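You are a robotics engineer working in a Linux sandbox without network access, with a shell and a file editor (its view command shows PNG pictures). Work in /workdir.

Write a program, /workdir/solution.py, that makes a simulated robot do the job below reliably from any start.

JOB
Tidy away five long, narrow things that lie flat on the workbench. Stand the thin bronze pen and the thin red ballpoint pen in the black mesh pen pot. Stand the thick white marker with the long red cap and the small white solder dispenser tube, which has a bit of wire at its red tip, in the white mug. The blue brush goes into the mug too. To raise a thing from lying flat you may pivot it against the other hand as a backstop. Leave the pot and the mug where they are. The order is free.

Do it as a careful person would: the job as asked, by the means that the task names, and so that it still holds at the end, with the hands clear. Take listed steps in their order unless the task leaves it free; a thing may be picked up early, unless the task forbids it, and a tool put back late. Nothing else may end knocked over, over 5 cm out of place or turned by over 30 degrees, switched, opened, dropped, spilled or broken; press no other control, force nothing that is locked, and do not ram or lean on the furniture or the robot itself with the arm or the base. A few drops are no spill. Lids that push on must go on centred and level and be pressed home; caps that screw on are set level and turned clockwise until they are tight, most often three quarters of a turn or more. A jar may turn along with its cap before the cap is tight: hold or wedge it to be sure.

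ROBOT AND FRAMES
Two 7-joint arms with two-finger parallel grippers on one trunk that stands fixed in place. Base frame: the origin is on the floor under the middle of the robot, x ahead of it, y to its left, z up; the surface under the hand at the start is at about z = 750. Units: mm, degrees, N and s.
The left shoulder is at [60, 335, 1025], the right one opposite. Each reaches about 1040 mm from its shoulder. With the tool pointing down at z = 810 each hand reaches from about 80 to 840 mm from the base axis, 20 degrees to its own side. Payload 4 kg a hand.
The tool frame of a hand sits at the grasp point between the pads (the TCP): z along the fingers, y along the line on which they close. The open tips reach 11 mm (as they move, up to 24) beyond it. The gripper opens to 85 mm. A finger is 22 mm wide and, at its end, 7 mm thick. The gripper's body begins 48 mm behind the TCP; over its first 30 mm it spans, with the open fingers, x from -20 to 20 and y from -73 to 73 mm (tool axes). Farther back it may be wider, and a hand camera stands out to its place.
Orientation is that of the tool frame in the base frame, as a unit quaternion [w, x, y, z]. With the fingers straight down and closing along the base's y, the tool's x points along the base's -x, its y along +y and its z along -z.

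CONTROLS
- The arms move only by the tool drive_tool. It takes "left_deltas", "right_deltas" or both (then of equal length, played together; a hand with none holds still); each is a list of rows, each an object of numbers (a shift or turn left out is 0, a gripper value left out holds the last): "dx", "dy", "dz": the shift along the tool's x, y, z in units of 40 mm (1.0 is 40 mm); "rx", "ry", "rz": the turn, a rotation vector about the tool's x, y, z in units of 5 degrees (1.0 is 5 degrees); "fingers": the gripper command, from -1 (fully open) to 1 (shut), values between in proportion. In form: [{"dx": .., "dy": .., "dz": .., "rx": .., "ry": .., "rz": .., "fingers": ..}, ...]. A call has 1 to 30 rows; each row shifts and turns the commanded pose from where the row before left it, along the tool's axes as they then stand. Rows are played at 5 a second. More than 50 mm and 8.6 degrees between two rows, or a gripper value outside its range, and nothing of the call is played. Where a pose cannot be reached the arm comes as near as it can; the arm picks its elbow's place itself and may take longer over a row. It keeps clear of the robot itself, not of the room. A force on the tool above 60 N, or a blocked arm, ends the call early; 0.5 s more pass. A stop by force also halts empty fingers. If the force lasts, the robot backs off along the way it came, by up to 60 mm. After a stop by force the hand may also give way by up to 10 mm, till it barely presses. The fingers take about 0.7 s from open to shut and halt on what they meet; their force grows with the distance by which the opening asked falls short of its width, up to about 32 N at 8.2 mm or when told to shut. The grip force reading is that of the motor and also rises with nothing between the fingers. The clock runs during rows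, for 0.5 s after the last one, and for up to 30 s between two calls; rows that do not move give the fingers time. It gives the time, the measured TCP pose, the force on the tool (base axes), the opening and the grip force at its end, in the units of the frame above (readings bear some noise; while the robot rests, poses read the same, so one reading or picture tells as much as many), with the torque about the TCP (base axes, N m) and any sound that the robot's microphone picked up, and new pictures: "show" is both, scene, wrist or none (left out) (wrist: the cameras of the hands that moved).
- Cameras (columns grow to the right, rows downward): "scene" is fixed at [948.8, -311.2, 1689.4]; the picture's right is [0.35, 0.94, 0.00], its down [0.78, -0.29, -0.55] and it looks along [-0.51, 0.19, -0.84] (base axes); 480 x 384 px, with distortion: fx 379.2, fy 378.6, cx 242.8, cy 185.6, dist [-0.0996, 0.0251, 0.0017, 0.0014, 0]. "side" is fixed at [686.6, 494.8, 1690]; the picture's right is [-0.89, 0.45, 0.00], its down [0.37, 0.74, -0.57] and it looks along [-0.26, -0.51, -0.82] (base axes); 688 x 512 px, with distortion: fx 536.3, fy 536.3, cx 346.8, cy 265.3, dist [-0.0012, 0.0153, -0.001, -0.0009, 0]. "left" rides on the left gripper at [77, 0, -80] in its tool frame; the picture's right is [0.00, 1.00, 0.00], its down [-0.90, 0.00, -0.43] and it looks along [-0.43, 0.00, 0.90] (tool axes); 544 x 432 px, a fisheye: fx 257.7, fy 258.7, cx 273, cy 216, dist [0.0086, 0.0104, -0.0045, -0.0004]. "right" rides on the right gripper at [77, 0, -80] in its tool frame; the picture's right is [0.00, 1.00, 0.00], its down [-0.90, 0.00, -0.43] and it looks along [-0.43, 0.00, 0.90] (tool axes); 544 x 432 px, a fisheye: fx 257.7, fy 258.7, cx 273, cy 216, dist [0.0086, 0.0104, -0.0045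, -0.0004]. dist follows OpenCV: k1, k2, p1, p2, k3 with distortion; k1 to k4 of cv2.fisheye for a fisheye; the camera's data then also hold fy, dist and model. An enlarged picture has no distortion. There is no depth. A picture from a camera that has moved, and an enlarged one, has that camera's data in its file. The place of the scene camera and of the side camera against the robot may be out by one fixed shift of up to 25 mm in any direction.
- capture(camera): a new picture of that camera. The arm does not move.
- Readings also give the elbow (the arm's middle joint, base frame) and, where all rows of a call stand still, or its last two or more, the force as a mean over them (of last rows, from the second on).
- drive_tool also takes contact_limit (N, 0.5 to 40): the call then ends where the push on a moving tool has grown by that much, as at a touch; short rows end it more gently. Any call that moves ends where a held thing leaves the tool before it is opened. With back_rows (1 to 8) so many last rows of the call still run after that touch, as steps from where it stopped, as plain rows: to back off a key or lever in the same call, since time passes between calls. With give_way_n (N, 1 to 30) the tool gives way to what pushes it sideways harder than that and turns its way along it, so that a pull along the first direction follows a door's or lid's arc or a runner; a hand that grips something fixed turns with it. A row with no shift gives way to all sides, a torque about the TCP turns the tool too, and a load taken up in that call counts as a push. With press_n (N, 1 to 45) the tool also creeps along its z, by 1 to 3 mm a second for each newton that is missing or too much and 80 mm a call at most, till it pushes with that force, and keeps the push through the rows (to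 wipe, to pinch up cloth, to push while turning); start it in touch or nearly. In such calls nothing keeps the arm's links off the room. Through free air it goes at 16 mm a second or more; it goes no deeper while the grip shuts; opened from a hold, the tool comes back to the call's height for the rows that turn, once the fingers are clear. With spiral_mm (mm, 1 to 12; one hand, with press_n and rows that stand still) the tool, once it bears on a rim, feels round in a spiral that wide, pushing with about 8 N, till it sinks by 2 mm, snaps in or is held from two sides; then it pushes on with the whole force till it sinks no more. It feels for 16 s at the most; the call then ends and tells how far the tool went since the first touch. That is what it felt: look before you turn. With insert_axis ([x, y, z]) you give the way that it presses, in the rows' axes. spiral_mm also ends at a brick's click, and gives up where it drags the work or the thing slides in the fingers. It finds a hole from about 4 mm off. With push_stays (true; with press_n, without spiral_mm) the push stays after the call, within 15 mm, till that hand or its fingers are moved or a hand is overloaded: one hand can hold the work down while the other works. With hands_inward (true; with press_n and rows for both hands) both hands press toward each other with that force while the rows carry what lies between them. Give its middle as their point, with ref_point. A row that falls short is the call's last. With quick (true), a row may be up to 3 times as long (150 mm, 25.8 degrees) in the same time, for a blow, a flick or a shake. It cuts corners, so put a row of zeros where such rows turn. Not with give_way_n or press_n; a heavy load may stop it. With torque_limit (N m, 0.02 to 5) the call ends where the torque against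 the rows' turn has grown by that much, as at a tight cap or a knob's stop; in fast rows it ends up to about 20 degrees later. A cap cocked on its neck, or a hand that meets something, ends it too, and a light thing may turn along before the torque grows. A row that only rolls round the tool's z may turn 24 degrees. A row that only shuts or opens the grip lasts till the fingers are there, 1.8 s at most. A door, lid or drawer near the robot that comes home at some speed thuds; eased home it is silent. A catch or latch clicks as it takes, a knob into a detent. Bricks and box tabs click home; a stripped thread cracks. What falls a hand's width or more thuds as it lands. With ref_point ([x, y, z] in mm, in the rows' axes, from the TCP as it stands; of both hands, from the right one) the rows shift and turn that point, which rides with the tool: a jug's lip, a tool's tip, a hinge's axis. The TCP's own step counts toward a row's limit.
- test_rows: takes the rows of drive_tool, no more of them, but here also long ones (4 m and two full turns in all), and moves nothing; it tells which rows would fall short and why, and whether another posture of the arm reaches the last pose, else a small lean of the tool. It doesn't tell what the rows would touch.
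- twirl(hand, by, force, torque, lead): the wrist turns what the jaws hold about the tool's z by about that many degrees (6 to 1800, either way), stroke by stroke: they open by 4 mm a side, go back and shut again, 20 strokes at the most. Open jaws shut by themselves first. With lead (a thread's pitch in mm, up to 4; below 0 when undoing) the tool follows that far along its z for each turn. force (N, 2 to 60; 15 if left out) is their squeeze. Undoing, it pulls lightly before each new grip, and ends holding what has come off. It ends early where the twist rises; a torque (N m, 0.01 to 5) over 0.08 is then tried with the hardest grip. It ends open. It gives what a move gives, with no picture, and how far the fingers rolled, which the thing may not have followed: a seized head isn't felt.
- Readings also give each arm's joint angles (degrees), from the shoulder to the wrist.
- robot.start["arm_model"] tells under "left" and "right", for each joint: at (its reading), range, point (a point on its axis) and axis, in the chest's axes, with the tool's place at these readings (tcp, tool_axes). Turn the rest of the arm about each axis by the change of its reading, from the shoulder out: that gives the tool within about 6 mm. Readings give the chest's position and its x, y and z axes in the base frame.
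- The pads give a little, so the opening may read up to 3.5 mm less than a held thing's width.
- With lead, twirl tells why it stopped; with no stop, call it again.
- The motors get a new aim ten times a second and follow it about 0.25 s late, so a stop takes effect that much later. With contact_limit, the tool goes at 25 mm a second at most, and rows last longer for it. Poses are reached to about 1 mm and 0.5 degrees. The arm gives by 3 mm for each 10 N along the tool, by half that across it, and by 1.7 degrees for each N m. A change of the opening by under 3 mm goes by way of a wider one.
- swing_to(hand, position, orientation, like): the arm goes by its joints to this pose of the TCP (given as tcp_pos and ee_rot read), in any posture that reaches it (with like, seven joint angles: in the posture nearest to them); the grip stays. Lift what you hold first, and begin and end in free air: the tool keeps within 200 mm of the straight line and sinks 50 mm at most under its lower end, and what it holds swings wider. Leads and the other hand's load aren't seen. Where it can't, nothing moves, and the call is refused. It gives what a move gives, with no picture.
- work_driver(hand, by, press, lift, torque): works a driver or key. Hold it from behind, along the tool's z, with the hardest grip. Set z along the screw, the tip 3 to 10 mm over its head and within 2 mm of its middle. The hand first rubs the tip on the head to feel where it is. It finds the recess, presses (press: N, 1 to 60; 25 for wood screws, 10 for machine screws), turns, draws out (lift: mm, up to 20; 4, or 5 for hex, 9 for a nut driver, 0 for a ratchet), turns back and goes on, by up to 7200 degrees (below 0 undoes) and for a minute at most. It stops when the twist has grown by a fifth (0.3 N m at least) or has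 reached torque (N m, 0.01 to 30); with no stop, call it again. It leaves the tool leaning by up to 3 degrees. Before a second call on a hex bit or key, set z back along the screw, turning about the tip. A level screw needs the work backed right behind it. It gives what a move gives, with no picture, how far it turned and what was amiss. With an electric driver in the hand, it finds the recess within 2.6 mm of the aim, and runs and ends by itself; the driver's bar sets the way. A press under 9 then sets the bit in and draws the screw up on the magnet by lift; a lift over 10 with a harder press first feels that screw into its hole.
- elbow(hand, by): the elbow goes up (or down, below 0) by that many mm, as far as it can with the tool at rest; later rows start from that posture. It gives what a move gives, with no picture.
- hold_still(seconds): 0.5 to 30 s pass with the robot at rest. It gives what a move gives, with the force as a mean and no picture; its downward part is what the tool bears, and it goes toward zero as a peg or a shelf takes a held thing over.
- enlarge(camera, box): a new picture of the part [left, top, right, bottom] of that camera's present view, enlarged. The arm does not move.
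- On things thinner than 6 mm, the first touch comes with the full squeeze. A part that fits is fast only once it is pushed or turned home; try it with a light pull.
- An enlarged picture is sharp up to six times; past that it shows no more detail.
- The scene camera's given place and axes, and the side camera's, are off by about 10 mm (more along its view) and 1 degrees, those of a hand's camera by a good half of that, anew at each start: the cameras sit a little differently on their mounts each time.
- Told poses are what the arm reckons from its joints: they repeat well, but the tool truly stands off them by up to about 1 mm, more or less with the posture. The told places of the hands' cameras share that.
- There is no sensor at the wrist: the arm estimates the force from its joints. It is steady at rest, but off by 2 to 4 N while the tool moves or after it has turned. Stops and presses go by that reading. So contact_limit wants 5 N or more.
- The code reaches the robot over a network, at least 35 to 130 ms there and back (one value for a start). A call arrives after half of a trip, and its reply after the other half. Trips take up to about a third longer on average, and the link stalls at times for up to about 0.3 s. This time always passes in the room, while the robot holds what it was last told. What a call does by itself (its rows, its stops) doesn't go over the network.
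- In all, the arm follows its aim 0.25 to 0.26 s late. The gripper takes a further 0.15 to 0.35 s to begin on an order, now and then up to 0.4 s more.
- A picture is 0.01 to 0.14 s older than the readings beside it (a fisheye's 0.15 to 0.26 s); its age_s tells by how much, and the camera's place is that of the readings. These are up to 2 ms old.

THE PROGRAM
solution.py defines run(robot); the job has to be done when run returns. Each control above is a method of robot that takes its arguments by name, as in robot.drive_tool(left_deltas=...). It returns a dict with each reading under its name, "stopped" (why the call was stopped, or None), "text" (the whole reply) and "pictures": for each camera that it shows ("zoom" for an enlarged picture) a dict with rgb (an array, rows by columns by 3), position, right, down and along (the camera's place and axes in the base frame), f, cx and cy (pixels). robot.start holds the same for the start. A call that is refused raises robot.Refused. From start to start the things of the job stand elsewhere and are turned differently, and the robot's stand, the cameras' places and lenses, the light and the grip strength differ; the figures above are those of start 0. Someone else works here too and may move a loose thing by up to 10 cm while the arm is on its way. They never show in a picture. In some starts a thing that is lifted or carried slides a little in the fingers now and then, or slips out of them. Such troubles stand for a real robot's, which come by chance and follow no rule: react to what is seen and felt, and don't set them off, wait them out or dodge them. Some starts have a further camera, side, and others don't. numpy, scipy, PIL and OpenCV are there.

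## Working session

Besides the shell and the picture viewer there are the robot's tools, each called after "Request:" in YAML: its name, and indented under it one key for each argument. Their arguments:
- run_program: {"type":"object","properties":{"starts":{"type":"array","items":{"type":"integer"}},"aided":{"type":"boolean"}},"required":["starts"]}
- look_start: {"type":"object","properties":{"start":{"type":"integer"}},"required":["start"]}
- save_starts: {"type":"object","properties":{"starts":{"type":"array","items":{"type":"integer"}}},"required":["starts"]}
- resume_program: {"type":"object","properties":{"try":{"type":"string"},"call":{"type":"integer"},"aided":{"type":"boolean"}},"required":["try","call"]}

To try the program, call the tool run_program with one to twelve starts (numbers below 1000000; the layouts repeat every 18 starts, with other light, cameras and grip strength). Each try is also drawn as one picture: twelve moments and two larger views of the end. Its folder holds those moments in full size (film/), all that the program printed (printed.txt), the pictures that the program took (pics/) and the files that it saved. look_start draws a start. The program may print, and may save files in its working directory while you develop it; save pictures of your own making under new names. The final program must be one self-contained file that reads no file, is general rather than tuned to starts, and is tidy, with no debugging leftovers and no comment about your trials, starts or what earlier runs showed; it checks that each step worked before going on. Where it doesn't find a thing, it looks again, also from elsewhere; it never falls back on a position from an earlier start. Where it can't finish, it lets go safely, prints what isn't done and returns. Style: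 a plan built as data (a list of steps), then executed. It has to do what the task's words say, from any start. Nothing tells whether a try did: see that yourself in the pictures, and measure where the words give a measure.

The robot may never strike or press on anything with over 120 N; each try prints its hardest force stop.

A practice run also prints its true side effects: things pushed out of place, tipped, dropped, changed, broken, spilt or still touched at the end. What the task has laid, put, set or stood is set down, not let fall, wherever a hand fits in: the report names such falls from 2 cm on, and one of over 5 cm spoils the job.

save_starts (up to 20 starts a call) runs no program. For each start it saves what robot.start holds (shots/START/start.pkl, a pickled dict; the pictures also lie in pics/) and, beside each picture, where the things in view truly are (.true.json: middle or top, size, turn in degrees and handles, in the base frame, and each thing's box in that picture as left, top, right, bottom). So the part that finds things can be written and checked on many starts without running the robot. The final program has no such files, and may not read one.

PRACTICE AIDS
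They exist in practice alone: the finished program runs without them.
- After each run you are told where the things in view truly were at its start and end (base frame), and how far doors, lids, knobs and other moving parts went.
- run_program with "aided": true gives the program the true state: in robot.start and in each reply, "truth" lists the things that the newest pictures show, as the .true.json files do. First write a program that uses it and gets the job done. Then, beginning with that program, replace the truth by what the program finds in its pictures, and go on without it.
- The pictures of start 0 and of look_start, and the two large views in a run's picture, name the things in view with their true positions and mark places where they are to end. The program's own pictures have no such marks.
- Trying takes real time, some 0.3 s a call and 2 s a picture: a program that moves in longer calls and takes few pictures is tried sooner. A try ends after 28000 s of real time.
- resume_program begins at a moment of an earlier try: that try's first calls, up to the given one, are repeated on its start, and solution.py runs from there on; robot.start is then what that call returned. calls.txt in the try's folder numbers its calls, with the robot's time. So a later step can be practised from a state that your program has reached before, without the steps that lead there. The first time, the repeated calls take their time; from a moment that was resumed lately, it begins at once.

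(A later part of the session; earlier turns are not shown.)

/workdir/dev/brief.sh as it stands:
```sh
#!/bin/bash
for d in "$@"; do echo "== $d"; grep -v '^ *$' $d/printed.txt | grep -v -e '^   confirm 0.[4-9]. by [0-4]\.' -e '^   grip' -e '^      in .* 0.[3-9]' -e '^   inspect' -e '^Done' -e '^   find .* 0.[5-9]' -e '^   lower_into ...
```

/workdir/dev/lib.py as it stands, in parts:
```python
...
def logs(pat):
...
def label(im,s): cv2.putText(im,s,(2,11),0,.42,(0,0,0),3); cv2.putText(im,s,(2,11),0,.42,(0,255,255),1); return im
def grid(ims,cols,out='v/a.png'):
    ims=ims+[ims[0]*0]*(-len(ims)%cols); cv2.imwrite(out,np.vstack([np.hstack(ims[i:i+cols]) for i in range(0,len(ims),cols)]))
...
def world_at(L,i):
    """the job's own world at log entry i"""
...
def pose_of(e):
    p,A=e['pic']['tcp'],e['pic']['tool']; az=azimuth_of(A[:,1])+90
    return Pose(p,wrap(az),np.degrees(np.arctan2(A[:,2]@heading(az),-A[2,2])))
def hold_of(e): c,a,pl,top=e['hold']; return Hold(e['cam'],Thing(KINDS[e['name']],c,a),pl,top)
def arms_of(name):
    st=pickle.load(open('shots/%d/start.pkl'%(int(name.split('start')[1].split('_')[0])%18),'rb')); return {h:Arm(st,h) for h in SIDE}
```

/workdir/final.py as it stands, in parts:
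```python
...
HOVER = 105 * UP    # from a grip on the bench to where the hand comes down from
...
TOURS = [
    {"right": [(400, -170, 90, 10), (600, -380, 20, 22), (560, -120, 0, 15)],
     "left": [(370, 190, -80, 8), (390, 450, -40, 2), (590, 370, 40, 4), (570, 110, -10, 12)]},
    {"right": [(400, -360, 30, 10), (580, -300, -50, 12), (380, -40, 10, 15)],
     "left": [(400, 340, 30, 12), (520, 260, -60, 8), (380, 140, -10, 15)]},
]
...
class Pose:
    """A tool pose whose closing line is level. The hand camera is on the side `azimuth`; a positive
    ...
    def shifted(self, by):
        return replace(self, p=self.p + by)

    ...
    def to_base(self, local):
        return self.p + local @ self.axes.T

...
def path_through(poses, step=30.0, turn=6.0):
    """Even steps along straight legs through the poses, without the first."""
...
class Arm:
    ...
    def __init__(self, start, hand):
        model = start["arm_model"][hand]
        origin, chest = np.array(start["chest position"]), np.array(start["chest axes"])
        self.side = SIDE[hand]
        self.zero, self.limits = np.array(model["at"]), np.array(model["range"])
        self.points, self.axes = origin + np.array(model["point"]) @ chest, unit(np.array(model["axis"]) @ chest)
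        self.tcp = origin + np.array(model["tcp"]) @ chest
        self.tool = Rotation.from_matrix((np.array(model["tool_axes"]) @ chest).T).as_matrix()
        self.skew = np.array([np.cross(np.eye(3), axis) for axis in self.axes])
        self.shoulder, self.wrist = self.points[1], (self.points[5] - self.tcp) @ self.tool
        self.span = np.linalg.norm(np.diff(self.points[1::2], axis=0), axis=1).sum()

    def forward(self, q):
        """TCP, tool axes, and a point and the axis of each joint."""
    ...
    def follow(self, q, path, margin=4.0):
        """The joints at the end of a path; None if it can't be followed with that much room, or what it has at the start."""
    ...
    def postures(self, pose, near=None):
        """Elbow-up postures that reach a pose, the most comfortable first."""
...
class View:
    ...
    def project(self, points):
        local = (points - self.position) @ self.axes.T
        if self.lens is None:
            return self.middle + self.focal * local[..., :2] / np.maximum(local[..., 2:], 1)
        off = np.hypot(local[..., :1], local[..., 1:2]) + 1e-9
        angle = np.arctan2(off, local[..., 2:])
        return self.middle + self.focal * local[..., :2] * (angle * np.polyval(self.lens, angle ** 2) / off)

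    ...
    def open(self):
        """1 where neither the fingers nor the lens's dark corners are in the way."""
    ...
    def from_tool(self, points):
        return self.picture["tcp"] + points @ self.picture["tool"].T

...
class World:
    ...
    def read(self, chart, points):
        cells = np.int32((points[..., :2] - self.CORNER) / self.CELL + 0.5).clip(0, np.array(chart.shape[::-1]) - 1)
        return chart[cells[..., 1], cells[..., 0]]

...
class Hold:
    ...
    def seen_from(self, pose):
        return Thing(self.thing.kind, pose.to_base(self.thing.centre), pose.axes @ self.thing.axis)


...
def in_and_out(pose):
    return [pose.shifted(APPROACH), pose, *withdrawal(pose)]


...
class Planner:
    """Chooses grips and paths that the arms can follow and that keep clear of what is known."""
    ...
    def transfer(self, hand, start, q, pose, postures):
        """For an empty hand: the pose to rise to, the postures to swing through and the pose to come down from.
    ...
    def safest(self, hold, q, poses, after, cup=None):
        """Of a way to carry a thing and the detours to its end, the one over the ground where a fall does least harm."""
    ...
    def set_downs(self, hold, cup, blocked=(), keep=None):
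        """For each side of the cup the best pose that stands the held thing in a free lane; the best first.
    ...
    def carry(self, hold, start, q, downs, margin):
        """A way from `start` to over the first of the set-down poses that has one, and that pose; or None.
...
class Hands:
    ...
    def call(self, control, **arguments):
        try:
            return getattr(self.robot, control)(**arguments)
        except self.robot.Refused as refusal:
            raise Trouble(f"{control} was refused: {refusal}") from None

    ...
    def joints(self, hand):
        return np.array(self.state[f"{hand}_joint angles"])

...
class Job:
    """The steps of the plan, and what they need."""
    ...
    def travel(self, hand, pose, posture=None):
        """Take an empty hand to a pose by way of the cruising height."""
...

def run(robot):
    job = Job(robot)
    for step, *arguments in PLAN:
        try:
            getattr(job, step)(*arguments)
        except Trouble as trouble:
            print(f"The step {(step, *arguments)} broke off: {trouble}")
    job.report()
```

Request:
run_program:
  starts: [20,21,23]
  aided: true

```text
start 20: the program ran to its end; ended at 712 s after 376 calls; force stops 0; side effects: none; picture: runs/013_start20/film.png
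truly, at the start (base frame, mm): bronze pen middle [713.0, -430.0, 755.0], turned -43.0 degrees; pen pot middle [576.0, 39.0, 799.0], turned 7.0 degrees; pen middle [355.0, 73.0, 755.0], turned -78.0 degrees; antistatic brush middle [565.0, 235.0, 756.0], turned -46.0 degrees; mug middle [519.0, -89.0, 799.0], turned -85.0 degrees; marker pen middle [429.0, 255.0, 759.0], turned 125.0 degrees; solder wire dispenser middle [498.0, 140.0, 758.0], turned -90.0 degrees; leather desk pad middle [524.0, -138.0, 751.0], turned -179.0 degrees; red hook-up wire middle [518.0, -286.0, 784.0]; blue hook-up wire middle [513.0, -284.0, 782.0]; black hook-up wire middle [520.0, -287.0, 781.0]; debug adapter middle [566.0, -213.0, 766.0], turned 180.0 degrees; orange hook-up wire middle [525.0, -288.0, 778.0]; ribbon cable middle [564.0, -237.0, 766.0], turned to -0.0 degrees (shut 0.0, open 80.0); teal hook-up wire middle [528.0, -289.0, 775.0]; black test probe middle [460.0, -267.0, 756.0], turned -85.0 degrees
truly, at the end (base frame, mm): bronze pen middle [579.0, 44.0, 809.0], turned 143.0 degrees; pen pot middle [576.0, 40.0, 799.0], turned 8.0 degrees; pen middle [560.0, 44.0, 817.0], turned 161.0 degrees; antistatic brush middle [507.0, -61.0, 820.0], turned -86.0 degrees; mug middle [519.0, -89.0, 799.0], turned -85.0 degrees; marker pen middle [525.0, -70.0, 821.0], turned -9.0 degrees; solder wire dispenser middle [536.0, -84.0, 819.0], turned -117.0 degrees; probe needle seven middle [417.0, -491.0, 789.0], slid to -0.0 (shut 0.0, open 12.0); probe needle six middle [433.0, -495.0, 790.0], slid to -0.0 (shut 0.0, open 12.0); red test lead middle [402.0, -626.0, 759.0]; probe needle five middle [441.0, -494.0, 789.0], slid to -0.0 (shut 0.0, open 12.0); probe needle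 three middle [470.0, -506.0, 790.0], slid to 0.0 (shut 0.0, open 4.0); needle post seven middle [431.0, -454.0, 787.0], turned to 0.0 degrees (shut 0.0, open 25.0); test lead clip middle [486.0, -515.0, 797.0], turned 176.0 degrees; needle post six middle [445.0, -455.0, 787.0], turned to 0.0 degrees (shut 0.0, open 25.0); probe needle two middle [488.0, -506.0, 790.0], slid to 0.0 (shut 0.0, open 4.0)
truly, parts that move: ribbon cable turns from 0 (shut) to 80 (open) degrees: -0 at the start, -0.2 to -0 on the way, 0 at the end; ribbon cable turns from 0 (shut) to 80 (open) degrees: 0.1 at the start, 0.1 to 0.2 on the way, 0.2 at the end; needle post one turns from 0 (shut) to 9 (open) degrees: 0 at the start, 0 to 0 on the way, 0 at the end; ribbon cable turns from 0 (shut) to 80 (open) degrees: -0.1 at the start, -0.1 to -0.1 on the way, -0.1 at the end; ribbon cable turns from 0 (shut) to 80 (open) degrees: -0.2 at the start, -0.2 to -0.2 on the way, -0.2 at the end; ribbon cable turns from 0 (shut) to 80 (open) degrees: -0 at the start, -0 to -0 on the way, -0 at the end; ribbon cable turns from 0 (shut) to 80 (open) degrees: -0 at the start, -0 to -0 on the way, 0 at the end; ribbon cable turns from 0 (shut) to 80 (open) degrees: 0 at the start, 0 to 0 on the way, 0 at the end

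start 21: the program ran to its end; ended at 1021 s after 507 calls; force stops 0; side effects: pen is still touched; pen was dropped, not set down; picture: runs/013_start21/film.png
truly, at the start (base frame, mm): bronze pen middle [663.0, -430.0, 755.0], turned -43.0 degrees; pen pot middle [395.0, 29.0, 799.0], turned 103.0 degrees; pen middle [325.0, 60.0, 755.0], turned -90.0 degrees; antistatic brush middle [504.0, 235.0, 756.0], turned 72.0 degrees; mug middle [393.0, -140.0, 799.0], turned 67.0 degrees; marker pen middle [320.0, 290.0, 759.0], turned -47.0 degrees; solder wire dispenser middle [448.0, 140.0, 758.0], turned -90.0 degrees; red hook-up wire middle [468.0, -286.0, 784.0]; blue hook-up wire middle [463.0, -284.0, 782.0]; black hook-up wire middle [470.0, -287.0, 781.0]; orange hook-up wire middle [475.0, -288.0, 778.0]; debug adapter middle [516.0, -213.0, 766.0], turned 180.0 degrees; teal hook-up wire middle [478.0, -289.0, 775.0]; ribbon cable middle [514.0, -237.0, 766.0], turned to -0.0 degrees (shut 0.0, open 80.0); leather desk pad middle [474.0, -138.0, 751.0], turned -179.0 degrees; ribbon cable middle [514.0, -254.0, 768.0], turned to 0.0 degrees (shut 0.0, open 80.0)
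truly, at the end (base frame, mm): bronze pen middle [663.0, -430.0, 755.0], turned -43.0 degrees; pen pot middle [395.0, 29.0, 799.0], turned 103.0 degrees; pen middle [100.0, 87.0, 146.0], turned -66.0 degrees; antistatic brush middle [360.0, -164.0, 826.0], turned -127.0 degrees; mug middle [393.0, -140.0, 799.0], turned 67.0 degrees; marker pen middle [385.0, -165.0, 821.0], turned -125.0 degrees; solder wire dispenser middle [369.0, -171.0, 819.0], turned 153.0 degrees; probe needle seven middle [367.0, -491.0, 789.0], slid to -0.0 (shut 0.0, open 12.0); probe needle six middle [383.0, -495.0, 790.0], slid to -0.0 (shut 0.0, open 12.0); probe needle five middle [391.0, -494.0, 789.0], slid to -0.0 (shut 0.0, open 12.0); red test lead middle [352.0, -626.0, 759.0]; test lead clip middle [436.0, -515.0, 797.0], turned 176.0 degrees; probe needle three middle [420.0, -506.0, 790.0], slid to 0.0 (shut 0.0, open 4.0); needle post seven middle [381.0, -454.0, 787.0], turned to 0.0 degrees (shut 0.0, open 25.0); needle post six middle [395.0, -455.0, 787.0], turned to 0.0 degrees (shut 0.0, open 25.0); needle post five middle [409.0, -456.0, 787.0], turned to 0.0 degrees (shut 0.0, open 25.0)
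truly, parts that move: ribbon cable turns from 0 (shut) to 80 (open) degrees: -0 at the start, -0 to -0 on the way, -0 at the end; ribbon cable turns from 0 (shut) to 80 (open) degrees: 0 at the start, 0 to 0 on the way, 0 at the end; ribbon cable turns from 0 (shut) to 80 (open) degrees: -0 at the start, -0 to -0 on the way, -0 at the end; ribbon cable turns from 0 (shut) to 80 (open) degrees: -0.2 at the start, -0.2 to -0.2 on the way, -0.2 at the end; ribbon cable turns from 0 (shut) to 80 (open) degrees: 0.1 at the start, 0.1 to 0.2 on the way, 0.2 at the end; ribbon cable turns from 0 (shut) to 80 (open) degrees: -0.1 at the start, -0.1 to -0.1 on the way, -0.1 at the end; ribbon cable turns from 0 (shut) to 80 (open) degrees: -0 at the start, -0 to -0 on the way, -0 at the end; ribbon cable turns from 0 (shut) to 80 (open) degrees: 0 at the start, 0 to 0 on the way, 0 at the end

start 23: the program ran to its end; ended at 616 s after 325 calls; force stops 0; side effects: none; picture: runs/013_start23/film.png
truly, at the start (base frame, mm): bronze pen middle [714.0, -430.0, 755.0], turned -43.0 degrees; pen pot middle [512.0, 45.0, 799.0], turned 70.0 degrees; pen middle [381.0, 18.0, 755.0], turned -33.0 degrees; antistatic brush middle [533.0, 269.0, 756.0], turned -4.0 degrees; mug middle [488.0, -118.0, 799.0], turned -1.0 degrees; marker pen middle [387.0, 300.0, 759.0], turned -78.0 degrees; solder wire dispenser middle [498.0, 140.0, 758.0], turned -90.0 degrees; red hook-up wire middle [518.0, -286.0, 784.0]; blue hook-up wire middle [513.0, -283.0, 782.0]; leather desk pad middle [525.0, -138.0, 751.0], turned -179.0 degrees; black hook-up wire middle [520.0, -286.0, 781.0]; orange hook-up wire middle [525.0, -288.0, 778.0]; debug adapter middle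 [566.0, -212.0, 766.0], turned -180.0 degrees; teal hook-up wire middle [528.0, -289.0, 775.0]; black test probe middle [460.0, -267.0, 756.0], turned -85.0 degrees; ribbon cable middle [564.0, -237.0, 766.0], turned to -0.0 degrees (shut 0.0, open 80.0)
truly, at the end (base frame, mm): bronze pen middle [512.0, 41.0, 809.0], turned 127.0 degrees; pen pot middle [512.0, 44.0, 799.0], turned 70.0 degrees; pen middle [532.0, 50.0, 821.0], turned -165.0 degrees; antistatic brush middle [455.0, -108.0, 830.0], turned -73.0 degrees; mug middle [488.0, -118.0, 799.0], turned -1.0 degrees; marker pen middle [457.0, -127.0, 826.0], turned -97.0 degrees; solder wire dispenser middle [492.0, -109.0, 820.0], turned -36.0 degrees; probe needle seven middle [418.0, -491.0, 789.0], slid to -0.0 (shut 0.0, open 12.0); probe needle six middle [433.0, -495.0, 790.0], slid to -0.0 (shut 0.0, open 12.0); red test lead middle [402.0, -625.0, 759.0]; probe needle five middle [442.0, -494.0, 789.0], slid to -0.0 (shut 0.0, open 12.0); probe needle three middle [470.0, -506.0, 790.0], slid to 0.0 (shut 0.0, open 4.0); needle post seven middle [431.0, -454.0, 787.0], turned to 0.0 degrees (shut 0.0, open 25.0); test lead clip middle [486.0, -514.0, 797.0], turned 176.0 degrees; needle post six middle [445.0, -455.0, 787.0], turned to 0.0 degrees (shut 0.0, open 25.0); probe needle two middle [488.0, -506.0, 790.0], slid to 0.0 (shut 0.0, open 4.0)
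truly, parts that move: ribbon cable turns from 0 (shut) to 80 (open) degrees: -0 at the start, -0.2 to -0 on the way, -0 at the end; needle point one turns from 0 (shut) to -6 (open) degrees: 0.2 at the start, 0.2 to 0.2 on the way, 0.2 at the end; ribbon cable turns from 0 (shut) to 80 (open) degrees: 0.1 at the start, 0.1 to 0.2 on the way, 0.2 at the end; needle post one turns from 0 (shut) to 9 (open) degrees: 0 at the start, 0 to 0 on the way, 0 at the end; ribbon cable turns from 0 (shut) to 80 (open) degrees: -0.1 at the start, -0.1 to -0.1 on the way, -0.1 at the end; ribbon cable turns from 0 (shut) to 80 (open) degrees: -0.2 at the start, -0.2 to -0.2 on the way, -0.2 at the end; ribbon cable turns from 0 (shut) to 80 (open) degrees: -0 at the start, -0 to -0 on the way, -0 at the end; ribbon cable turns from 0 (shut) to 80 (open) degrees: -0 at the start, -0 to -0 on the way, -0 at the end
```

```bash
cd /workdir; dev/brief.sh runs/013_start20 runs/013_start23; echo; grep -v '^ *$' runs/013_start21/printed.txt | cut -c1-150 | sed -n '/TAKE brush/,$p' | head -110
```

```text
== runs/013_start20
[45] call 27 TAKE solder tube left place -13 off 0 top 1 tilt 0 az 180 cost 0
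[105] call 45 TAKE solder tube right place 7 off 0 top 1 tilt 52 az 45 cost 8
[169] call 87 TAKE marker left place 38 off 0 top 1 tilt 44 az -55 cost 3
   confirm 0.02 by 0.0 [-39.3  69.2   0. ]
Trying again: the marker is not where it was
[243] call 128 TAKE marker left place 38 off 0 top 1 tilt 44 az -54 cost 3
   down az -195 lean 7 foot [-13.   5. 759.] lane 3.7 hand 10.3
[331] call 170 TAKE brush left place -42 off 0 top -1 tilt 52 az -46 cost 3
   down az -150 lean -1 foot [-10. -18. 759.] lane 7.1 hand 10.1
[393] call 208 TAKE red pen right place 36 off 0 top 1 tilt 52 az 102 cost 8
[468] call 249 TAKE bronze pen right place 8 off 0 top 1 tilt 14 az -133 cost 6
[515] call 267 TAKE bronze pen right place 32 off 0 top 1 tilt 44 az 45 cost 12
Trying again: the bronze pen is not in the fingers
   find mug 0.45 [516.8 -72. ] [-0.6 -2. ]
[582] call 311 TAKE bronze pen right place 32 off 0 top 1 tilt 44 az 38 cost 3
END [712] calls 376 cpu 161
== runs/013_start23
[45] call 27 TAKE solder tube left place -32 off 0 top 1 tilt 0 az 180 cost 5
   left 5.0 False
[103] call 46 TAKE solder tube left place 7 off 0 top 1 tilt 52 az -45 cost 0
[158] call 84 TAKE marker left place 38 off 0 top 1 tilt 52 az 101 cost 0
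   down az 75 lean -1 foot [-13. -12. 760.] lane 8.8 hand 5.9
[229] call 125 TAKE brush left place 3 off 0 top 1 tilt 0 az 177 cost 0
[272] call 143 TAKE brush left place 44 off 0 top 1 tilt 52 az -90 cost 0
   down az 105 lean 1 foot [-17.  16. 761.] lane 5.3 hand 8.6
      in marker 0.25 lean 3 [ 2.9 -2.2  1.4]
[333] call 185 TAKE red pen left place -10 off 0 top -1 tilt 0 az -33 cost 0
[376] call 201 TAKE red pen left place -36 off 0 top -1 tilt 52 az -90 cost 0
[424] call 238 TAKE bronze pen right place 8 off 0 top 1 tilt 14 az -133 cost 7
[485] call 260 TAKE bronze pen right place 32 off 0 top 1 tilt 44 az 45 cost 7
   confirm 0.54 by 9.1 [-0.5 -0.7  0. ]
   down az -75 lean -1 foot [-12.  21. 756.] lane 7.6 hand 4.0
      in marker 0.24 lean 18 [12.8  8.  -1.7]
END [616] calls 325 cpu 148

[201] call 107 TAKE brush left place 44 off 0 top 1 tilt 44 az -108 cost 3
   confirm 0.77 by 4.4 [0.8 3.1 4. ]
   confirm 0.77 by 0.0 [0.8 3.1 4. ]
   grip 12.5 z 776.0
   held 0.93 slide -1 turn -5.3 open 12.5 [2.1 4.5 4.2]
   lower_into mug 0.51 [-0.5  0.8] [0.6 1.4]
   held 0.88 slide -1 turn -5.3 open 12.5 [2.3 4.5 3.7]
   lower_into mug 0.57 [0.  0.2] [0.6 1.6]
   down az 60 lean 0 foot [-13.  11. 760.] lane 8.8 hand 10.4
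   inspect mug 0.61 [-0.3 -1.1] [0.3 0.5]
      in marker 0.55 lean 32 [ 2.  -1.8 -3.9]
      in brush 0.46 lean 19 [1.1 3.9 1.1]
      in solder tube 0.48 lean 9 [-0.1 -7.3  2.8]
[272] call 150 TAKE red pen left place -36 off 0 top -1 tilt 52 az -90 cost 0
   confirm 0.75 by 2.0 [ 0.8 -1.7  0. ]
   confirm 0.75 by 0.0 [ 0.8 -1.7  0. ]
   grip 12.2 z 774.5
   STOP [314] call 168 rows 13 row 12 (left hand): the held thing left the tool; the commanded pose i F [-0.7, -1.7, -2.7] [-1.4, -0.6, -3.4]
   SOUND [314] ['heard: thud, thud']
Trying again: the left hand did not get there: stopped in row 12 (left hand): the held thing left the tool; the commanded pose is now the measured one
   find mug 0.55 [ 386.5 -157.4] [0.9 0. ]
   find pot 0.67 [396.1  27.7] [ 1.1 -1.3]
   find red pen 0.27 h5 [ 820.2 -326. ] -2 [ 720.2 -413.   609. ]
   find bronze pen 0.59 h5 [ 666.2 -428.2] 47 [3.2 1.8 0. ]
The step ('stand', 'red pen', 'pot') broke off: the left arm did not swing as planned: None
   find mug 0.53 [ 386.6 -157.8] [ 1.1 -0.3]
   find pot 0.66 [396.1  27.5] [ 1.1 -1.5]
   find red pen 0.30 h5 [ 826.1 -325.7] -1 [ 726.1 -412.7  609. ]
   find bronze pen 0.59 h5 [ 666.2 -428.6] -133 [3.2 1.4 0. ]
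The step ('stand', 'bronze pen', 'pot') broke off: the left arm did not swing as planned: None
   find mug 0.51 [ 386.9 -158. ] [ 1.3 -0.5]
   find pot 0.66 [396.2  27.8] [ 1.2 -1.2]
   find red pen 0.31 h5 [ 831.3 -325.4] 0 [ 731.3 -412.4  609. ]
   find bronze pen 0.58 h5 [ 665.3 -429.5] 47 [2.3 0.5 0. ]
The step ('check',) broke off: the left arm did not swing as planned: None
   find mug 0.52 [ 386.8 -157.6] [ 1.2 -0.1]
   find pot 0.68 [396.2  27.7] [ 1.2 -1.3]
   find red pen 0.30 h5 [ 825.9 -325.6] -1 [ 725.9 -412.6  609. ]
   find bronze pen 0.59 h5 [ 665.8 -428.8] -133 [2.8 1.2 0. ]
The step ('stand', 'solder tube', 'mug') broke off: the left arm did not swing as planned: None
   find mug 0.53 [ 386.3 -157.5] [ 0.7 -0. ]
   find pot 0.66 [395.9  28. ] [ 0.9 -1. ]
   find red pen 0.29 h5 [ 469.  -419.2] 2 [ 369.  -506.2  609. ]
   find bronze pen 0.60 h5 [ 665.6 -429. ] 47 [2.6 1.  0. ]
The step ('stand', 'marker', 'mug') broke off: the left arm did not swing as planned: None
   find mug 0.52 [ 386.4 -157.4] [0.8 0.1]
   find pot 0.67 [396.2  27.8] [ 1.2 -1.2]
   find red pen 0.27 h5 [ 821.5 -325.7] -1 [ 721.5 -412.7  609. ]
   find bronze pen 0.60 h5 [ 666.1 -428.7] 47 [3.1 1.3 0. ]
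The step ('stand', 'brush', 'mug') broke off: the left arm did not swing as planned: None
   find mug 0.52 [ 386.4 -157.6] [ 0.9 -0.1]
   find pot 0.66 [396.1  27.6] [ 1.1 -1.4]
   find red pen 0.31 h5 [ 825.7 -325.6] -1 [ 725.7 -412.6  609. ]
   find bronze pen 0.60 h5 [ 666.3 -428.7] -133 [3.3 1.3 0. ]
The step ('stand', 'red pen', 'pot') broke off: the left arm did not swing as planned: None
   find mug 0.53 [ 386.5 -157.5] [ 0.9 -0. ]
   find pot 0.67 [396.2  27.7] [ 1.2 -1.3]
   find red pen 0.31 h5 [ 832.  -325.6] 0 [ 732.  -412.6  609. ]
   find bronze pen 0.61 h5 [ 666.  -428.4] 47 [3.  1.6 0. ]
The step ('stand', 'bronze pen', 'pot') broke off: the left arm did not swing as planned: None
Done: the marker stands in the mug.
Done: the brush stands in the mug.
Done: the solder tube stands in the mug.
Not done: the red pen is not put away.
Not done: the bronze pen is not put away.
END [1021] calls 507 cpu 152
```

View /workdir/runs/013_start21/film.png

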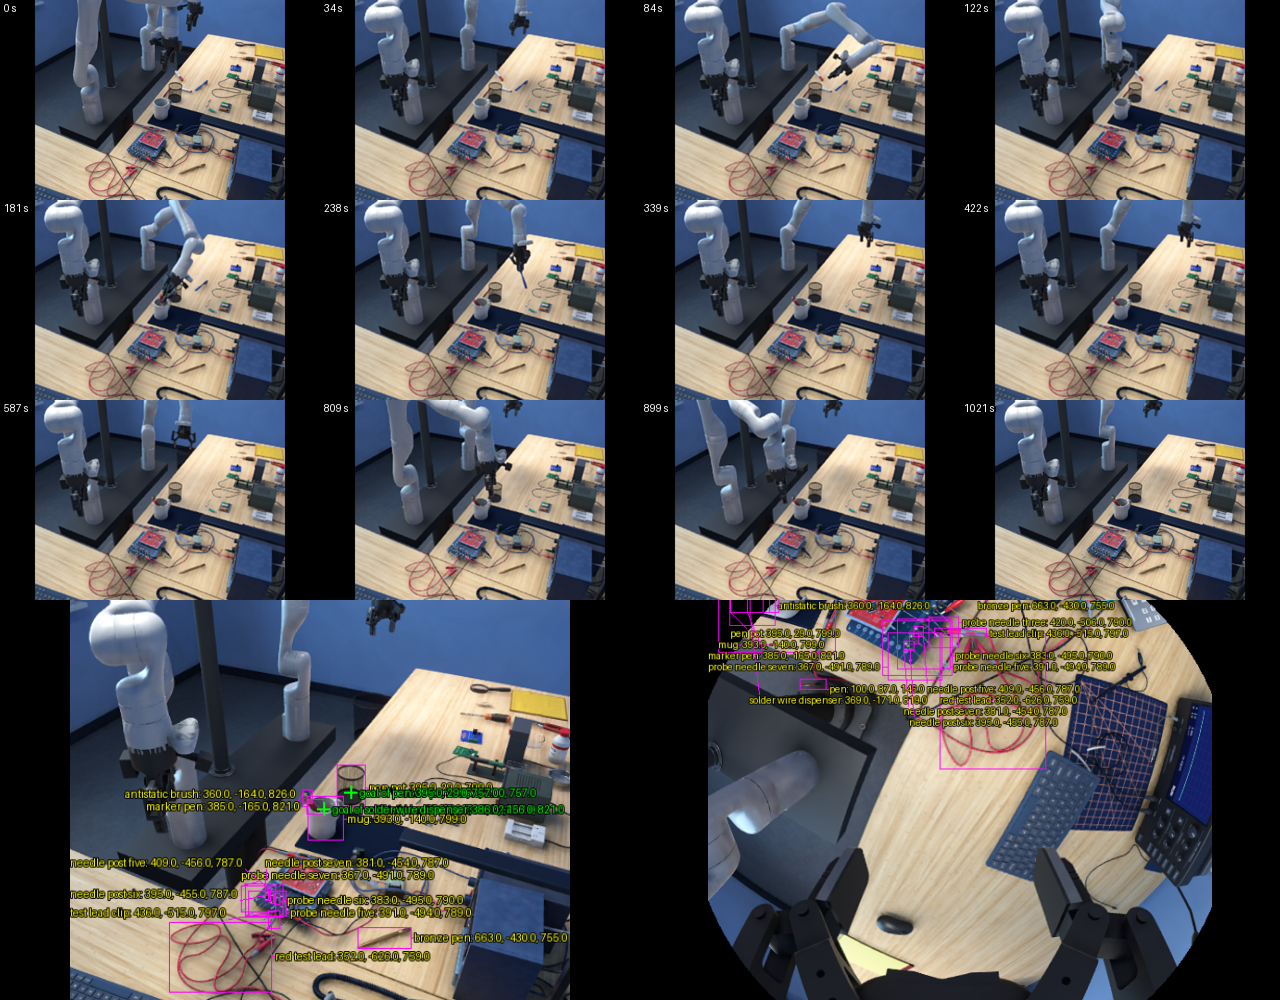

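```bash
cd /workdir; export OMP_NUM_THREADS=1; sed -n '148,215p' runs/013_start21/calls.txt | tr '\n' ';' | cut -c1-2500; echo; ls runs/013_start21; grep -h -A3 'TAKE red pen' runs/01[13]_*/printed.txt | grep -e grip -e TAKE | paste - - | cut -c1-140; grep -h -e 'left the tool' -e 'not in the fingers' runs/00[89]_*/printed.txt runs/01[013]_*/printed.txt | cut -c1-140
cat > dev/t37.py <<'E'
import sys; sys.argv=sys.argv[:1]
exec(open('dev/t22.py').read())
name,L=next(logs('runs/013_start21'))
for i,e in enumerate(L):
    if 150<e['call']<235: print(i,e['tag'],e['cam'],e['call'],e['joints'],pose_of(e).p,round(pose_of(e).azimuth),round(pose_of(e).tilt),[t['centre'] for t in e['truth'] if t['name']=='pen'])
i=[i for i,e in enumerate(L) if e['tag']=='lower_into' and e['name']=='red pen'][0]
w=world_at(L,i); P=Planner(arms_of(name),w); e=L[i]; h=hold_of(e); start=pose_of(e).shifted(HOVER); q=P.arms['left'].follow(e['joints'],path_through([pose_of(e),start]))
downs=P.set_downs(h,'pot'); poses,end=P.carry(h,start,q,downs,4); way=P.safest(h,q,poses,in_and_out(end),'pot'); print('edge',w.edge,w.cups)
for p in way: print(p.p,round(p.azimuth),round(p.tilt),h.seen_from(p).centre,p.to_base(h.foot))
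print(end)
E
timeout 300 python dev/t37.py
```

```text
148 271.9 s hold_still;149 271.9 s capture;150 272.0 s enlarge;151 289.0 s drive_tool;152 289.9 s drive_tool;153 293.1 s swing_to;154 296.4 s swing_to;155 298.2 s drive_tool;156 299.2 s hold_still;157 299.2 s capture;158 303.3 s drive_tool;159 304.3 s hold_still;160 304.4 s capture;161 305.4 s drive_tool;162 306.9 s drive_tool;163 308.1 s drive_tool;164 309.1 s hold_still;165 309.2 s capture;166 310.4 s drive_tool;167 313.6 s drive_tool;168 316.5 s drive_tool;169 317.7 s drive_tool;170 321.8 s swing_to;171 325.7 s swing_to;172 327.3 s drive_tool;173 328.4 s hold_still;174 328.4 s capture;175 330.7 s swing_to;176 331.8 s hold_still;177 331.8 s capture;178 334.7 s swing_to;179 337.6 s swing_to;180 338.7 s hold_still;181 338.8 s capture;182 340.7 s swing_to;183 341.7 s hold_still;184 341.8 s capture;185 344.9 s swing_to;186 348.4 s swing_to;187 350.5 s swing_to;188 352.4 s swing_to;189 353.5 s hold_still;190 353.5 s capture;191 356.1 s swing_to;192 357.1 s hold_still;193 357.1 s capture;194 361.0 s swing_to;195 362.1 s hold_still;196 362.1 s capture;197 377.2 s swing_to;198 378.2 s hold_still;199 378.2 s capture;200 381.3 s swing_to;201 384.2 s swing_to;202 385.3 s hold_still;203 385.3 s capture;204 388.0 s swing_to;205 389.0 s hold_still;206 389.1 s capture;207 392.9 s swing_to;208 396.7 s swing_to;209 400.5 s swing_to;210 404.1 s swing_to;211 407.4 s swing_to;212 410.5 s swing_to;213 411.6 s hold_still;214 411.6 s capture;215 413.9 s swing_to;

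calls.txt
film
film.png
log.pkl
pics
printed.txt
solution.py
[450] call 214 TAKE red pen left place -36 top -1 tilt 36 az -80 cost 22	[403] call 196 TAKE red pen left place 0 top 1 tilt 0 az 152 cost 0
[463] call 214 TAKE red pen left place 36 top 1 tilt 52 az -90 cost 3	[402] call 199 TAKE red pen left place 26 top 1 tilt 44 az -175 cost 1
[300] call 159 TAKE red pen left place -36 top -1 tilt 52 az -89 cost 0	[296] call 153 TAKE red pen left place 0 top 1 tilt 0 az 168 cost 0
[359] call 172 TAKE red pen left place 36 top 1 tilt 52 az -90 cost 3	[302] call 156 TAKE red pen right place -36 top -1 tilt 44 az 88 cost 
[393] call 208 TAKE red pen right place 36 off 0 top 1 tilt 52 az 102 cost 8	   grip 9.2 z 774.5
[272] call 150 TAKE red pen left place -36 off 0 top -1 tilt 52 az -90 cost 0	   grip 12.2 z 774.5
[333] call 185 TAKE red pen left place -10 off 0 top -1 tilt 0 az -33 cost 0	   grip 10.1 z 775.2
[376] call 201 TAKE red pen left place -36 off 0 top -1 tilt 52 az -90 cost 0	   grip 11.9 z 774.5
Trying again: the solder tube is not in the fingers
Trying again: the bronze pen is not in the fingers
   STOP [314] call 168 rows 13 row 12 (left hand): the held thing left the tool; the commanded pose i F [-0.7, -1.7, -2.7] [-1.4, -0.6, -3.4
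Trying again: the left hand did not get there: stopped in row 12 (left hand): the held thing left the tool; the commanded pose is now the me
41 confirm left 157 [-49.7  59.8 -70.9 138.8  21.6   7.5  64.9] [326.2 106.7 879.7] -89 52 [[325.0, 60.0, 755.0]]
42 confirm left 160 [-42.6  68.4 -55.1 139.   28.9  -3.   70.6] [325.9 106.9 802.5] -90 52 [[325.0, 60.0, 755.0]]
43 lower_into left 165 [-40.7  72.1 -50.2 138.2  31.1  -6.2  72.8] [325.4 106.6 774.4] -90 52 [[325.0, 60.0, 755.0]]
44 tour left 174 [-31.    6.7 -53.2 106.   -1.6  65.4  58.8] [ 370.   190.3 1030.4] -80 8 [[100.0, 87.0, 146.0]]
45 tour left 177 [-62.9  11.1 -48.6 101.4   7.1  70.   52.7] [ 389.9  450.3 1029.8] -40 2 [[100.0, 87.0, 146.0]]
46 tour left 181 [  2.3  28.8   9.5  71.4  -2.6  76.7 -33.6] [ 589.4  370.3 1029.9] 40 4 [[100.0, 87.0, 146.0]]
47 tour left 184 [ 27.4  26.3   4.   76.3   1.3  65.9 -14.6] [ 570.   110.1 1030. ] -10 12 [[100.0, 87.0, 146.0]]
48 tour right 190 [  4.5   8.8 -14.6 101.2  -7.9  67.1  73.9] [ 400.  -170.2 1030. ] 90 10 [[100.0, 87.0, 146.0]]
49 tour right 193 [  4.   20.5  22.4  89.7 -24.8  55.6  47.6] [ 599.9 -380.  1030.5] 20 22 [[100.0, 87.0, 146.0]]
50 tour right 196 [ 51.4  25.7  38.9  83.1 -13.1  62.1 -12.5] [ 560.  -120.3 1029.7] 0 15 [[100.0, 87.0, 146.0]]
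51 tour right 199 [ 23.2  -0.4  34.8 111.   -7.5  61.9  44.7] [ 399.8 -360.2 1030. ] 30 10 [[100.0, 87.0, 146.0]]
52 tour right 203 [ 38.5  29.9  48.9  79.4 -14.5  71.5 -41.9] [ 579.5 -299.8 1030.3] -50 12 [[100.0, 87.0, 146.0]]
53 tour right 206 [ 57.3   9.7  10.3 101.    8.5  57.7 -41.2] [ 380.2  -39.9 1029.8] 10 15 [[100.0, 87.0, 146.0]]
54 tour left 214 [-31.2   6.9 -53.7 106.   -1.3  65.5  58.3] [ 369.8  190.3 1029.8] -80 8 [[100.0, 87.0, 146.0]]
55 tour left 217 [-63.6  11.3 -49.7 101.4   7.5  70.1  51.9] [ 389.8  449.8 1030.1] -40 2 [[100.0, 87.0, 146.0]]
56 tour left 221 [  2.5  28.8   9.6  71.5  -2.5  76.5 -33.7] [ 589.9  370.1 1029.8] 40 4 [[100.0, 87.0, 146.0]]
57 tour left 224 [ 27.3  26.2   3.9  76.6   1.3  65.5 -14.2] [ 570.3  109.9 1029.7] -10 12 [[100.0, 87.0, 146.0]]
58 tour right 230 [-27.3  14.9 -55.3 100.3   3.5  66.6  62.2] [ 399.8 -170.2 1029.6] 90 10 [[100.0, 87.0, 146.0]]
59 tour right 233 [-40.4  25.5 -42.5  88.4  10.3  51.9  19.1] [ 599.6 -380.  1030.1] 20 22 [[100.0, 87.0, 146.0]]
edge 282.0 {'mug': array([ 385.9, -157. ,    0. ]), 'pot': array([395.8,  27.8,   0. ])}
[325.4 106.6 879.4] -90 52 [325.4  58.1 860. ] [325.3 -12.9 860.1]
[ 471.5  221.2 1024.5] -23 12 [493.9 211.9 978.2] [543.8 191.2 932.1]
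[ 405.5   44.7 1024.5] 60 -38 [395.8  27.8 976. ] [395.8  27.8 905. ]
Pose(p=array([405.5,  44.7, 874.5]), azimuth=60.0, tilt=np.float64(-38.0))
```

```bash
cd /workdir; grep -v '^ *$' runs/013_start20/printed.txt | cut -c1-150 | sed -n '/call 267 TAKE/,/call 311 TAKE/p'; sed -n '268,290p' runs/013_start20/calls.txt | tr '\n' ';'; echo; for f in runs/011_*/printed.txt; do grep -B7 -A5 'not in the fingers' $f | cut -c1-150; done; echo; for f in runs/00[89]_*/printed.txt runs/01[013]_*/printed.txt; do awk -v f=$(dirname $f) '/TAKE/{n=$0; sub(/.*TAKE /,"",n); n=substr(n,1,10)} /^   held/{ if ($4>2||$4<-2||$6>6||$6<-6) print f,n,$0}' $f; done | cut -c1-120; grep -l -e thud runs/00[6-9]_*/printed.txt runs/01[013]_*/printed.txt | tr '\n' ' '; sed -n '215,262p' runs/013_start21/calls.txt | tr '\n' ';'
```

```text
[515] call 267 TAKE bronze pen right place 32 off 0 top 1 tilt 44 az 45 cost 12
   confirm 0.49 by 2.8 [-2.  -2.3  0. ]
   confirm 0.39 by 3.2 [ 0.2 -0.7  0. ]
   grip 10.5 z 776.0
Trying again: the bronze pen is not in the fingers
   find mug 0.45 [516.8 -72. ] [-0.6 -2. ]
   find pot 0.64 [575.4  38.1] [-0.6 -0.9]
   find bronze pen 0.54 h5 [755.6 -55. ] -142 [-3.4 -3.   0. ]
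[582] call 311 TAKE bronze pen right place 32 off 0 top 1 tilt 44 az 38 cost 3
268 517.2 s drive_tool;269 519.0 s drive_tool;270 522.3 s swing_to;271 523.6 s drive_tool;272 524.7 s hold_still;273 524.7 s capture;274 528.8 s drive_tool;275 529.8 s hold_still;276 529.9 s capture;277 530.9 s drive_tool;278 532.4 s drive_tool;279 533.5 s drive_tool;280 534.6 s hold_still;281 534.6 s capture;282 535.8 s drive_tool;283 537.0 s drive_tool;284 538.4 s drive_tool;285 541.0 s swing_to;286 542.8 s drive_tool;287 543.9 s hold_still;288 543.9 s capture;289 546.7 s swing_to;290 547.7 s hold_still;
[47] call 24 TAKE solder tube left place 4 top -1 tilt 0 az -1 cost 9
   confirm 0.64 by 0.8 [-1.1 -0.2  0. ]
   confirm 0.64 by 0.0 [-1.1 -0.2  0. ]
   confirm 0.64 by 0.3 [-0.8 -0.2  0. ]
   confirm 0.64 by 0.0 [-0.8 -0.2  0. ]
   grip 15.6 z 775.2
   SOUND [81] ['heard: thud']
Trying again: the solder tube is not in the fingers
   find mug 0.51 [445.8 -88.4] [-1.1 -2.3]
   find pot 0.64 [525.1  31.2] [-0.9 -1.8]
   find marker 0.58 [317.7 316.5] 63 [-2.3 -1.5  0. ]
   find brush 0.50 [426.  373.7] -116 [-1.  -2.3  4. ]
   find solder tube 0.65 [451.5 139.4] 1 [-1.5 -0.6  0. ]

runs/011_start14/printed.txt runs/013_start21/printed.txt 215 413.9 s swing_to;216 414.9 s hold_still;217 415.0 s capture;218 417.9 s swing_to;219 420.8 s swing_to;220 421.9 s hold_still;221 421.9 s capture;222 424.0 s swing_to;223 425.1 s hold_still;224 425.3 s capture;225 428.5 s swing_to;226 432.0 s swing_to;227 435.4 s swing_to;228 438.6 s swing_to;229 439.6 s hold_still;230 439.7 s capture;231 442.7 s swing_to;232 443.7 s hold_still;233 443.8 s capture;234 447.4 s swing_to;235 448.5 s hold_still;236 448.5 s capture;237 461.3 s swing_to;238 464.1 s swing_to;239 465.1 s hold_still;240 465.2 s capture;241 468.2 s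 swing_to;242 471.1 s swing_to;243 472.2 s hold_still;244 472.2 s capture;245 474.9 s swing_to;246 475.9 s hold_still;247 475.9 s capture;248 479.8 s swing_to;249 482.1 s swing_to;250 484.4 s swing_to;251 488.1 s swing_to;252 491.8 s swing_to;253 495.0 s swing_to;254 498.1 s swing_to;255 499.2 s hold_still;256 499.2 s capture;257 501.5 s swing_to;258 502.6 s hold_still;259 502.6 s capture;260 505.5 s swing_to;261 508.4 s swing_to;262 509.5 s hold_still;
```

```bash
cd /workdir; for f in runs/00[89]_*/printed.txt runs/01[013]_*/printed.txt; do awk -v f=$(basename $(dirname $f)) '/TAKE/{if(o)print o; o=""; n=$0; sub(/.*TAKE /,"",n); sub(/ az.*/,"",n); sub(/ off 0/,"",n); g=""} /^   grip/{g=$2} /^   held/{ if(!o) o=n" grip "g" "f; o=o" | "$2" s"$4" t"$6" o"$8} END{if(o)print o}' $f; done | grep -e 'red pen' -e bronze | sed 's/ left//; s/ right//; s/_start/_/' | sort | cut -c1-130
```

```text
bronze pen place -32 top -1 tilt 44 grip 10.4 010_4 | 0.82 s0 t-1.5 o10.4
bronze pen place -32 top -1 tilt 44 grip 10.4 011_16 | 0.71 s1 t0.8 o10.4
bronze pen place -32 top -1 tilt 52 grip 10.4 011_13 | 0.88 s0 t-0.0 o10.4
bronze pen place -32 top -1 tilt 52 grip 10.4 011_19 | 0.81 s1 t-0.8 o10.4
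bronze pen place -32 top -1 tilt 52 grip 10.5 011_17 | 0.82 s-0 t0.8 o10.5
bronze pen place 32 top 1 tilt 36 grip 10.4 010_4 | 0.73 s1 t0.0 o10.4
bronze pen place 32 top 1 tilt 44 grip 10.5 013_20 | 0.69 s-1 t0.8 o10.5
bronze pen place 32 top 1 tilt 44 grip 10.5 013_23 | 0.77 s1 t-1.5 o10.5
bronze pen place 32 top 1 tilt 52 grip 10.4 011_11 | 0.82 s1 t0.0 o10.4
bronze pen place 32 top 1 tilt 52 grip 10.4 011_14 | 0.85 s0 t0.0 o10.4
red pen place -36 top -1 tilt 36 grip 12.0 011_11 | 0.75 s0 t-0.0 o12.0
red pen place -36 top -1 tilt 44 grip 12.0 011_19 | 0.65 s0 t0.0 o12.0
red pen place -36 top -1 tilt 52 grip 11.9 013_23 | 0.84 s0 t0.0 o11.9
red pen place -36 top -1 tilt 52 grip 12.0 011_16 | 0.76 s0 t-0.7 o12.0
red pen place 26 top 1 tilt 44 grip 9.6 011_14 | 0.78 s-1 t0.0 o9.6
red pen place 36 top 1 tilt 52 grip 9.2 010_4 | 0.76 s-1 t0.0 o9.2
red pen place 36 top 1 tilt 52 grip 9.2 011_13 | 0.83 s0 t-0.0 o9.2 | 0.85 s0 t-0.0 o9.2 | 0.85 s0 t-0.0 o9.2
red pen place 36 top 1 tilt 52 grip 9.2 013_20 | 0.84 s0 t-0.0 o9.2
red pen place 36 top 1 tilt 52 grip 9.4 011_17 | 0.78 s-0 t0.8 o9.4
```

```bash
cd /workdir; export OMP_NUM_THREADS=1; cat > dev/t38.py <<'E'
exec(open('dev/lib.py').read())
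ims=[]
for pat in ('runs/013_start21','runs/013_start23','runs/013_start20'):
    name,L=next(logs(pat))
    E=[e for e in L if e['tag']=='lower_into' and e['name'] in (('red pen',) if pat[-1]!='0' else ('bronze pen',))][:3]
    for e in E:
        v=e['view']; c=v.project(v.from_tool(np.array([-5.,0,18]))).astype(int); im=v.rgb[c[1]-70:c[1]+70,c[0]-70:c[0]+70,::-1]
        ims.append(label(cv2.resize(im,(420,420),interpolation=cv2.INTER_CUBIC),f"{name[4:]} {e['call']} o{e['pic']['opening']}"))
grid(ims[:6],3)
E
timeout 300 python dev/t38.py
```

```text
(no output)
```

View /workdir/v/a.png

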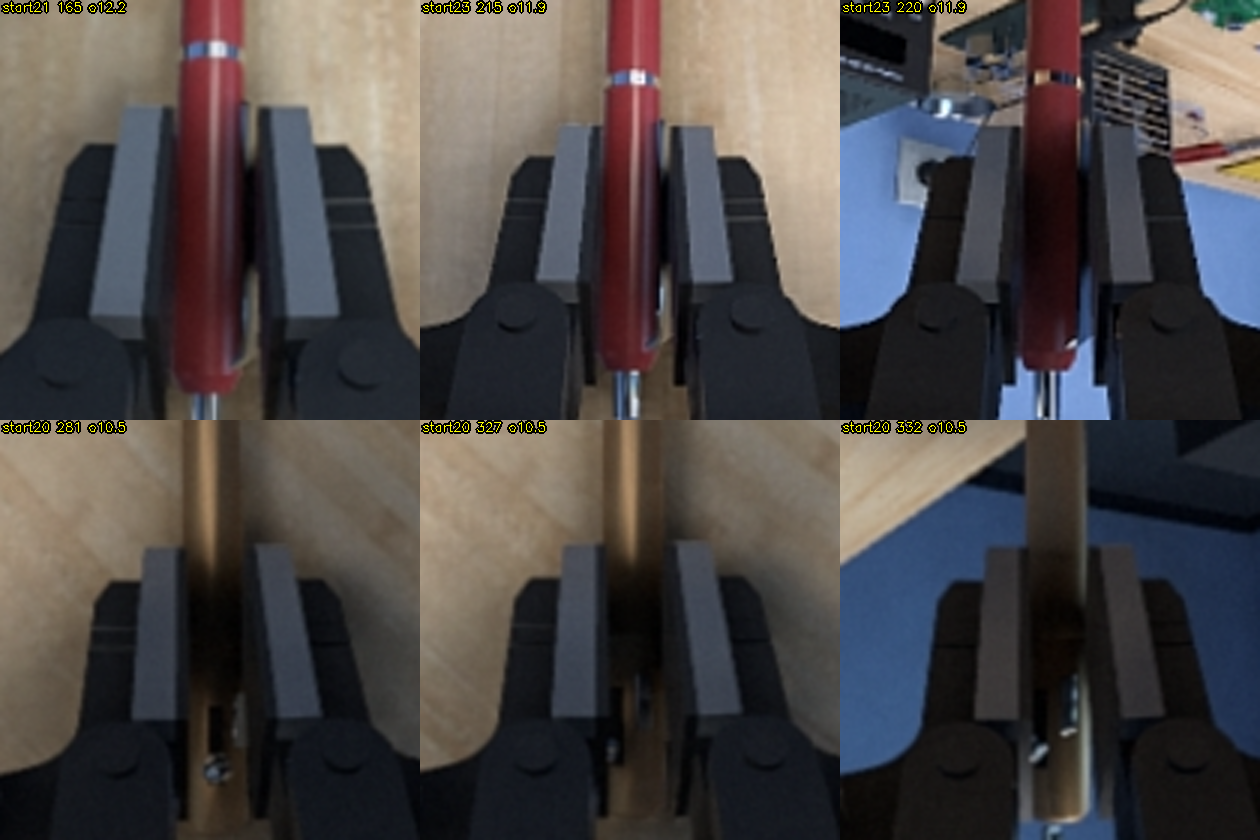

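```bash
cd /workdir; export OMP_NUM_THREADS=1; cat > dev/t39.py <<'E'
import sys; sys.argv=sys.argv[:1]
exec(open('dev/t22.py').read())
name,L=next(logs('runs/013_start21'))
w=world_at(L,43); P=Planner(arms_of(name),w); arm=P.arms['left']; e=L[47]
park=Pose(np.array([280.0, 600, 1100]), -30, 0)
up,stops,high=P.transfer('left',pose_of(e),e['joints'],park,arm.postures(park,near=e['joints'])); print(stops)
q=stops[-1]; cur=park
for x,y,az,t in TOURS[1]['left']:
    pose=Pose(np.array([x,y,1030.]),az,t); up,stops,high=P.transfer('left',cur,q,pose,arm.postures(pose,near=q)); print(stops,[arm.forward(s)[2][3] for s in stops]); q=stops[-1]; cur=pose
print(arm.limits.T)
E
timeout 300 python dev/t39.py; for f in runs/01[013]_*/printed.txt; do awk '/TAKE/{n=$0; sub(/.*TAKE /,"",n); sub(/ top.*/,"",n); sub(/ off 0/,"",n); sub(/ left| right/,"",n)} /^   grip/{print n, "grip", int($2+.5)}' $f; done | grep -e marker -e brush | sort | uniq -c | tr '\n' ';'
cat > solution.py <<'E'
exec(open('/workdir/final.py').read().replace('def run(robot)','def run0(robot)')) if False else None
E
cat final.py > solution.py; cat >> solution.py <<'E'
def run(robot):
    np.set_printoptions(suppress=True,precision=1,linewidth=200)
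    import copy as cp
    robot.start.setdefault('arm_model',MODEL)
    job=Job(robot); h=job.hands; call=h.call
    def c(control,**k):
        r=call(control,**k); print(control,k.get('hand'),np.array(k.get('like',[])),'->',np.array(r.get('left_joint angles',[])),r.get('left_elbow'),r['text'][:260].replace('\n',' | ')); return r
    h.call=c; print(h.joints('left'),h.joints('right'))
    for x,y,az,t in TOURS[1]['left']:
        try: job.travel('left',Pose(np.array([x,y,1030.]),az,t))
        except Trouble as e: print(e)
E
python - <<'E'
import pickle
st=pickle.load(open('/workdir/shots/3/start.pkl','rb')); open('/workdir/solution.py','a').write('\nMODEL='+repr(st['arm_model'])+'\n')
E
```

```text
[array([ 0. ,  5. ,  0. , 85. ,  0. , 90. , 32.4]), array([-65.3,   5.5, -15.8,  91. ,   1.5,  83.7,  79.3])]
[array([ 0. ,  5. ,  0. , 85. ,  0. , 90. , 21.2]), array([-27.7,  -0.5, -31.3, 111.4,   7.4,  59.2, -36.9])] [array([  96.9,  335.3, 1444. ]), array([  51.4,  332.5, 1445.5])]
[array([-28. ,  26.4, -49.3,  85.7,  15.1,  70.9,  38.6])] [array([ 218. ,  422.4, 1403.9])]
[array([ 40.1,   0.7,   4.3, 111. ,   7.8,  55. , -29.6])] [array([  68.3,  330.3, 1445.5])]
[[-175. -126. -175.    2. -175. -117. -175.]
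 [ 175.  126.  175.  145.  175.  117.  175.]]
      1 brush place -20 grip 14;      4 brush place -42 grip 14;      1 brush place 3 grip 12;      2 brush place 44 grip 12;      4 brush place 44 grip 13;      1 marker place -38 grip 17;      8 marker place 38 grip 20;      1 marker place 46 grip 20;
```

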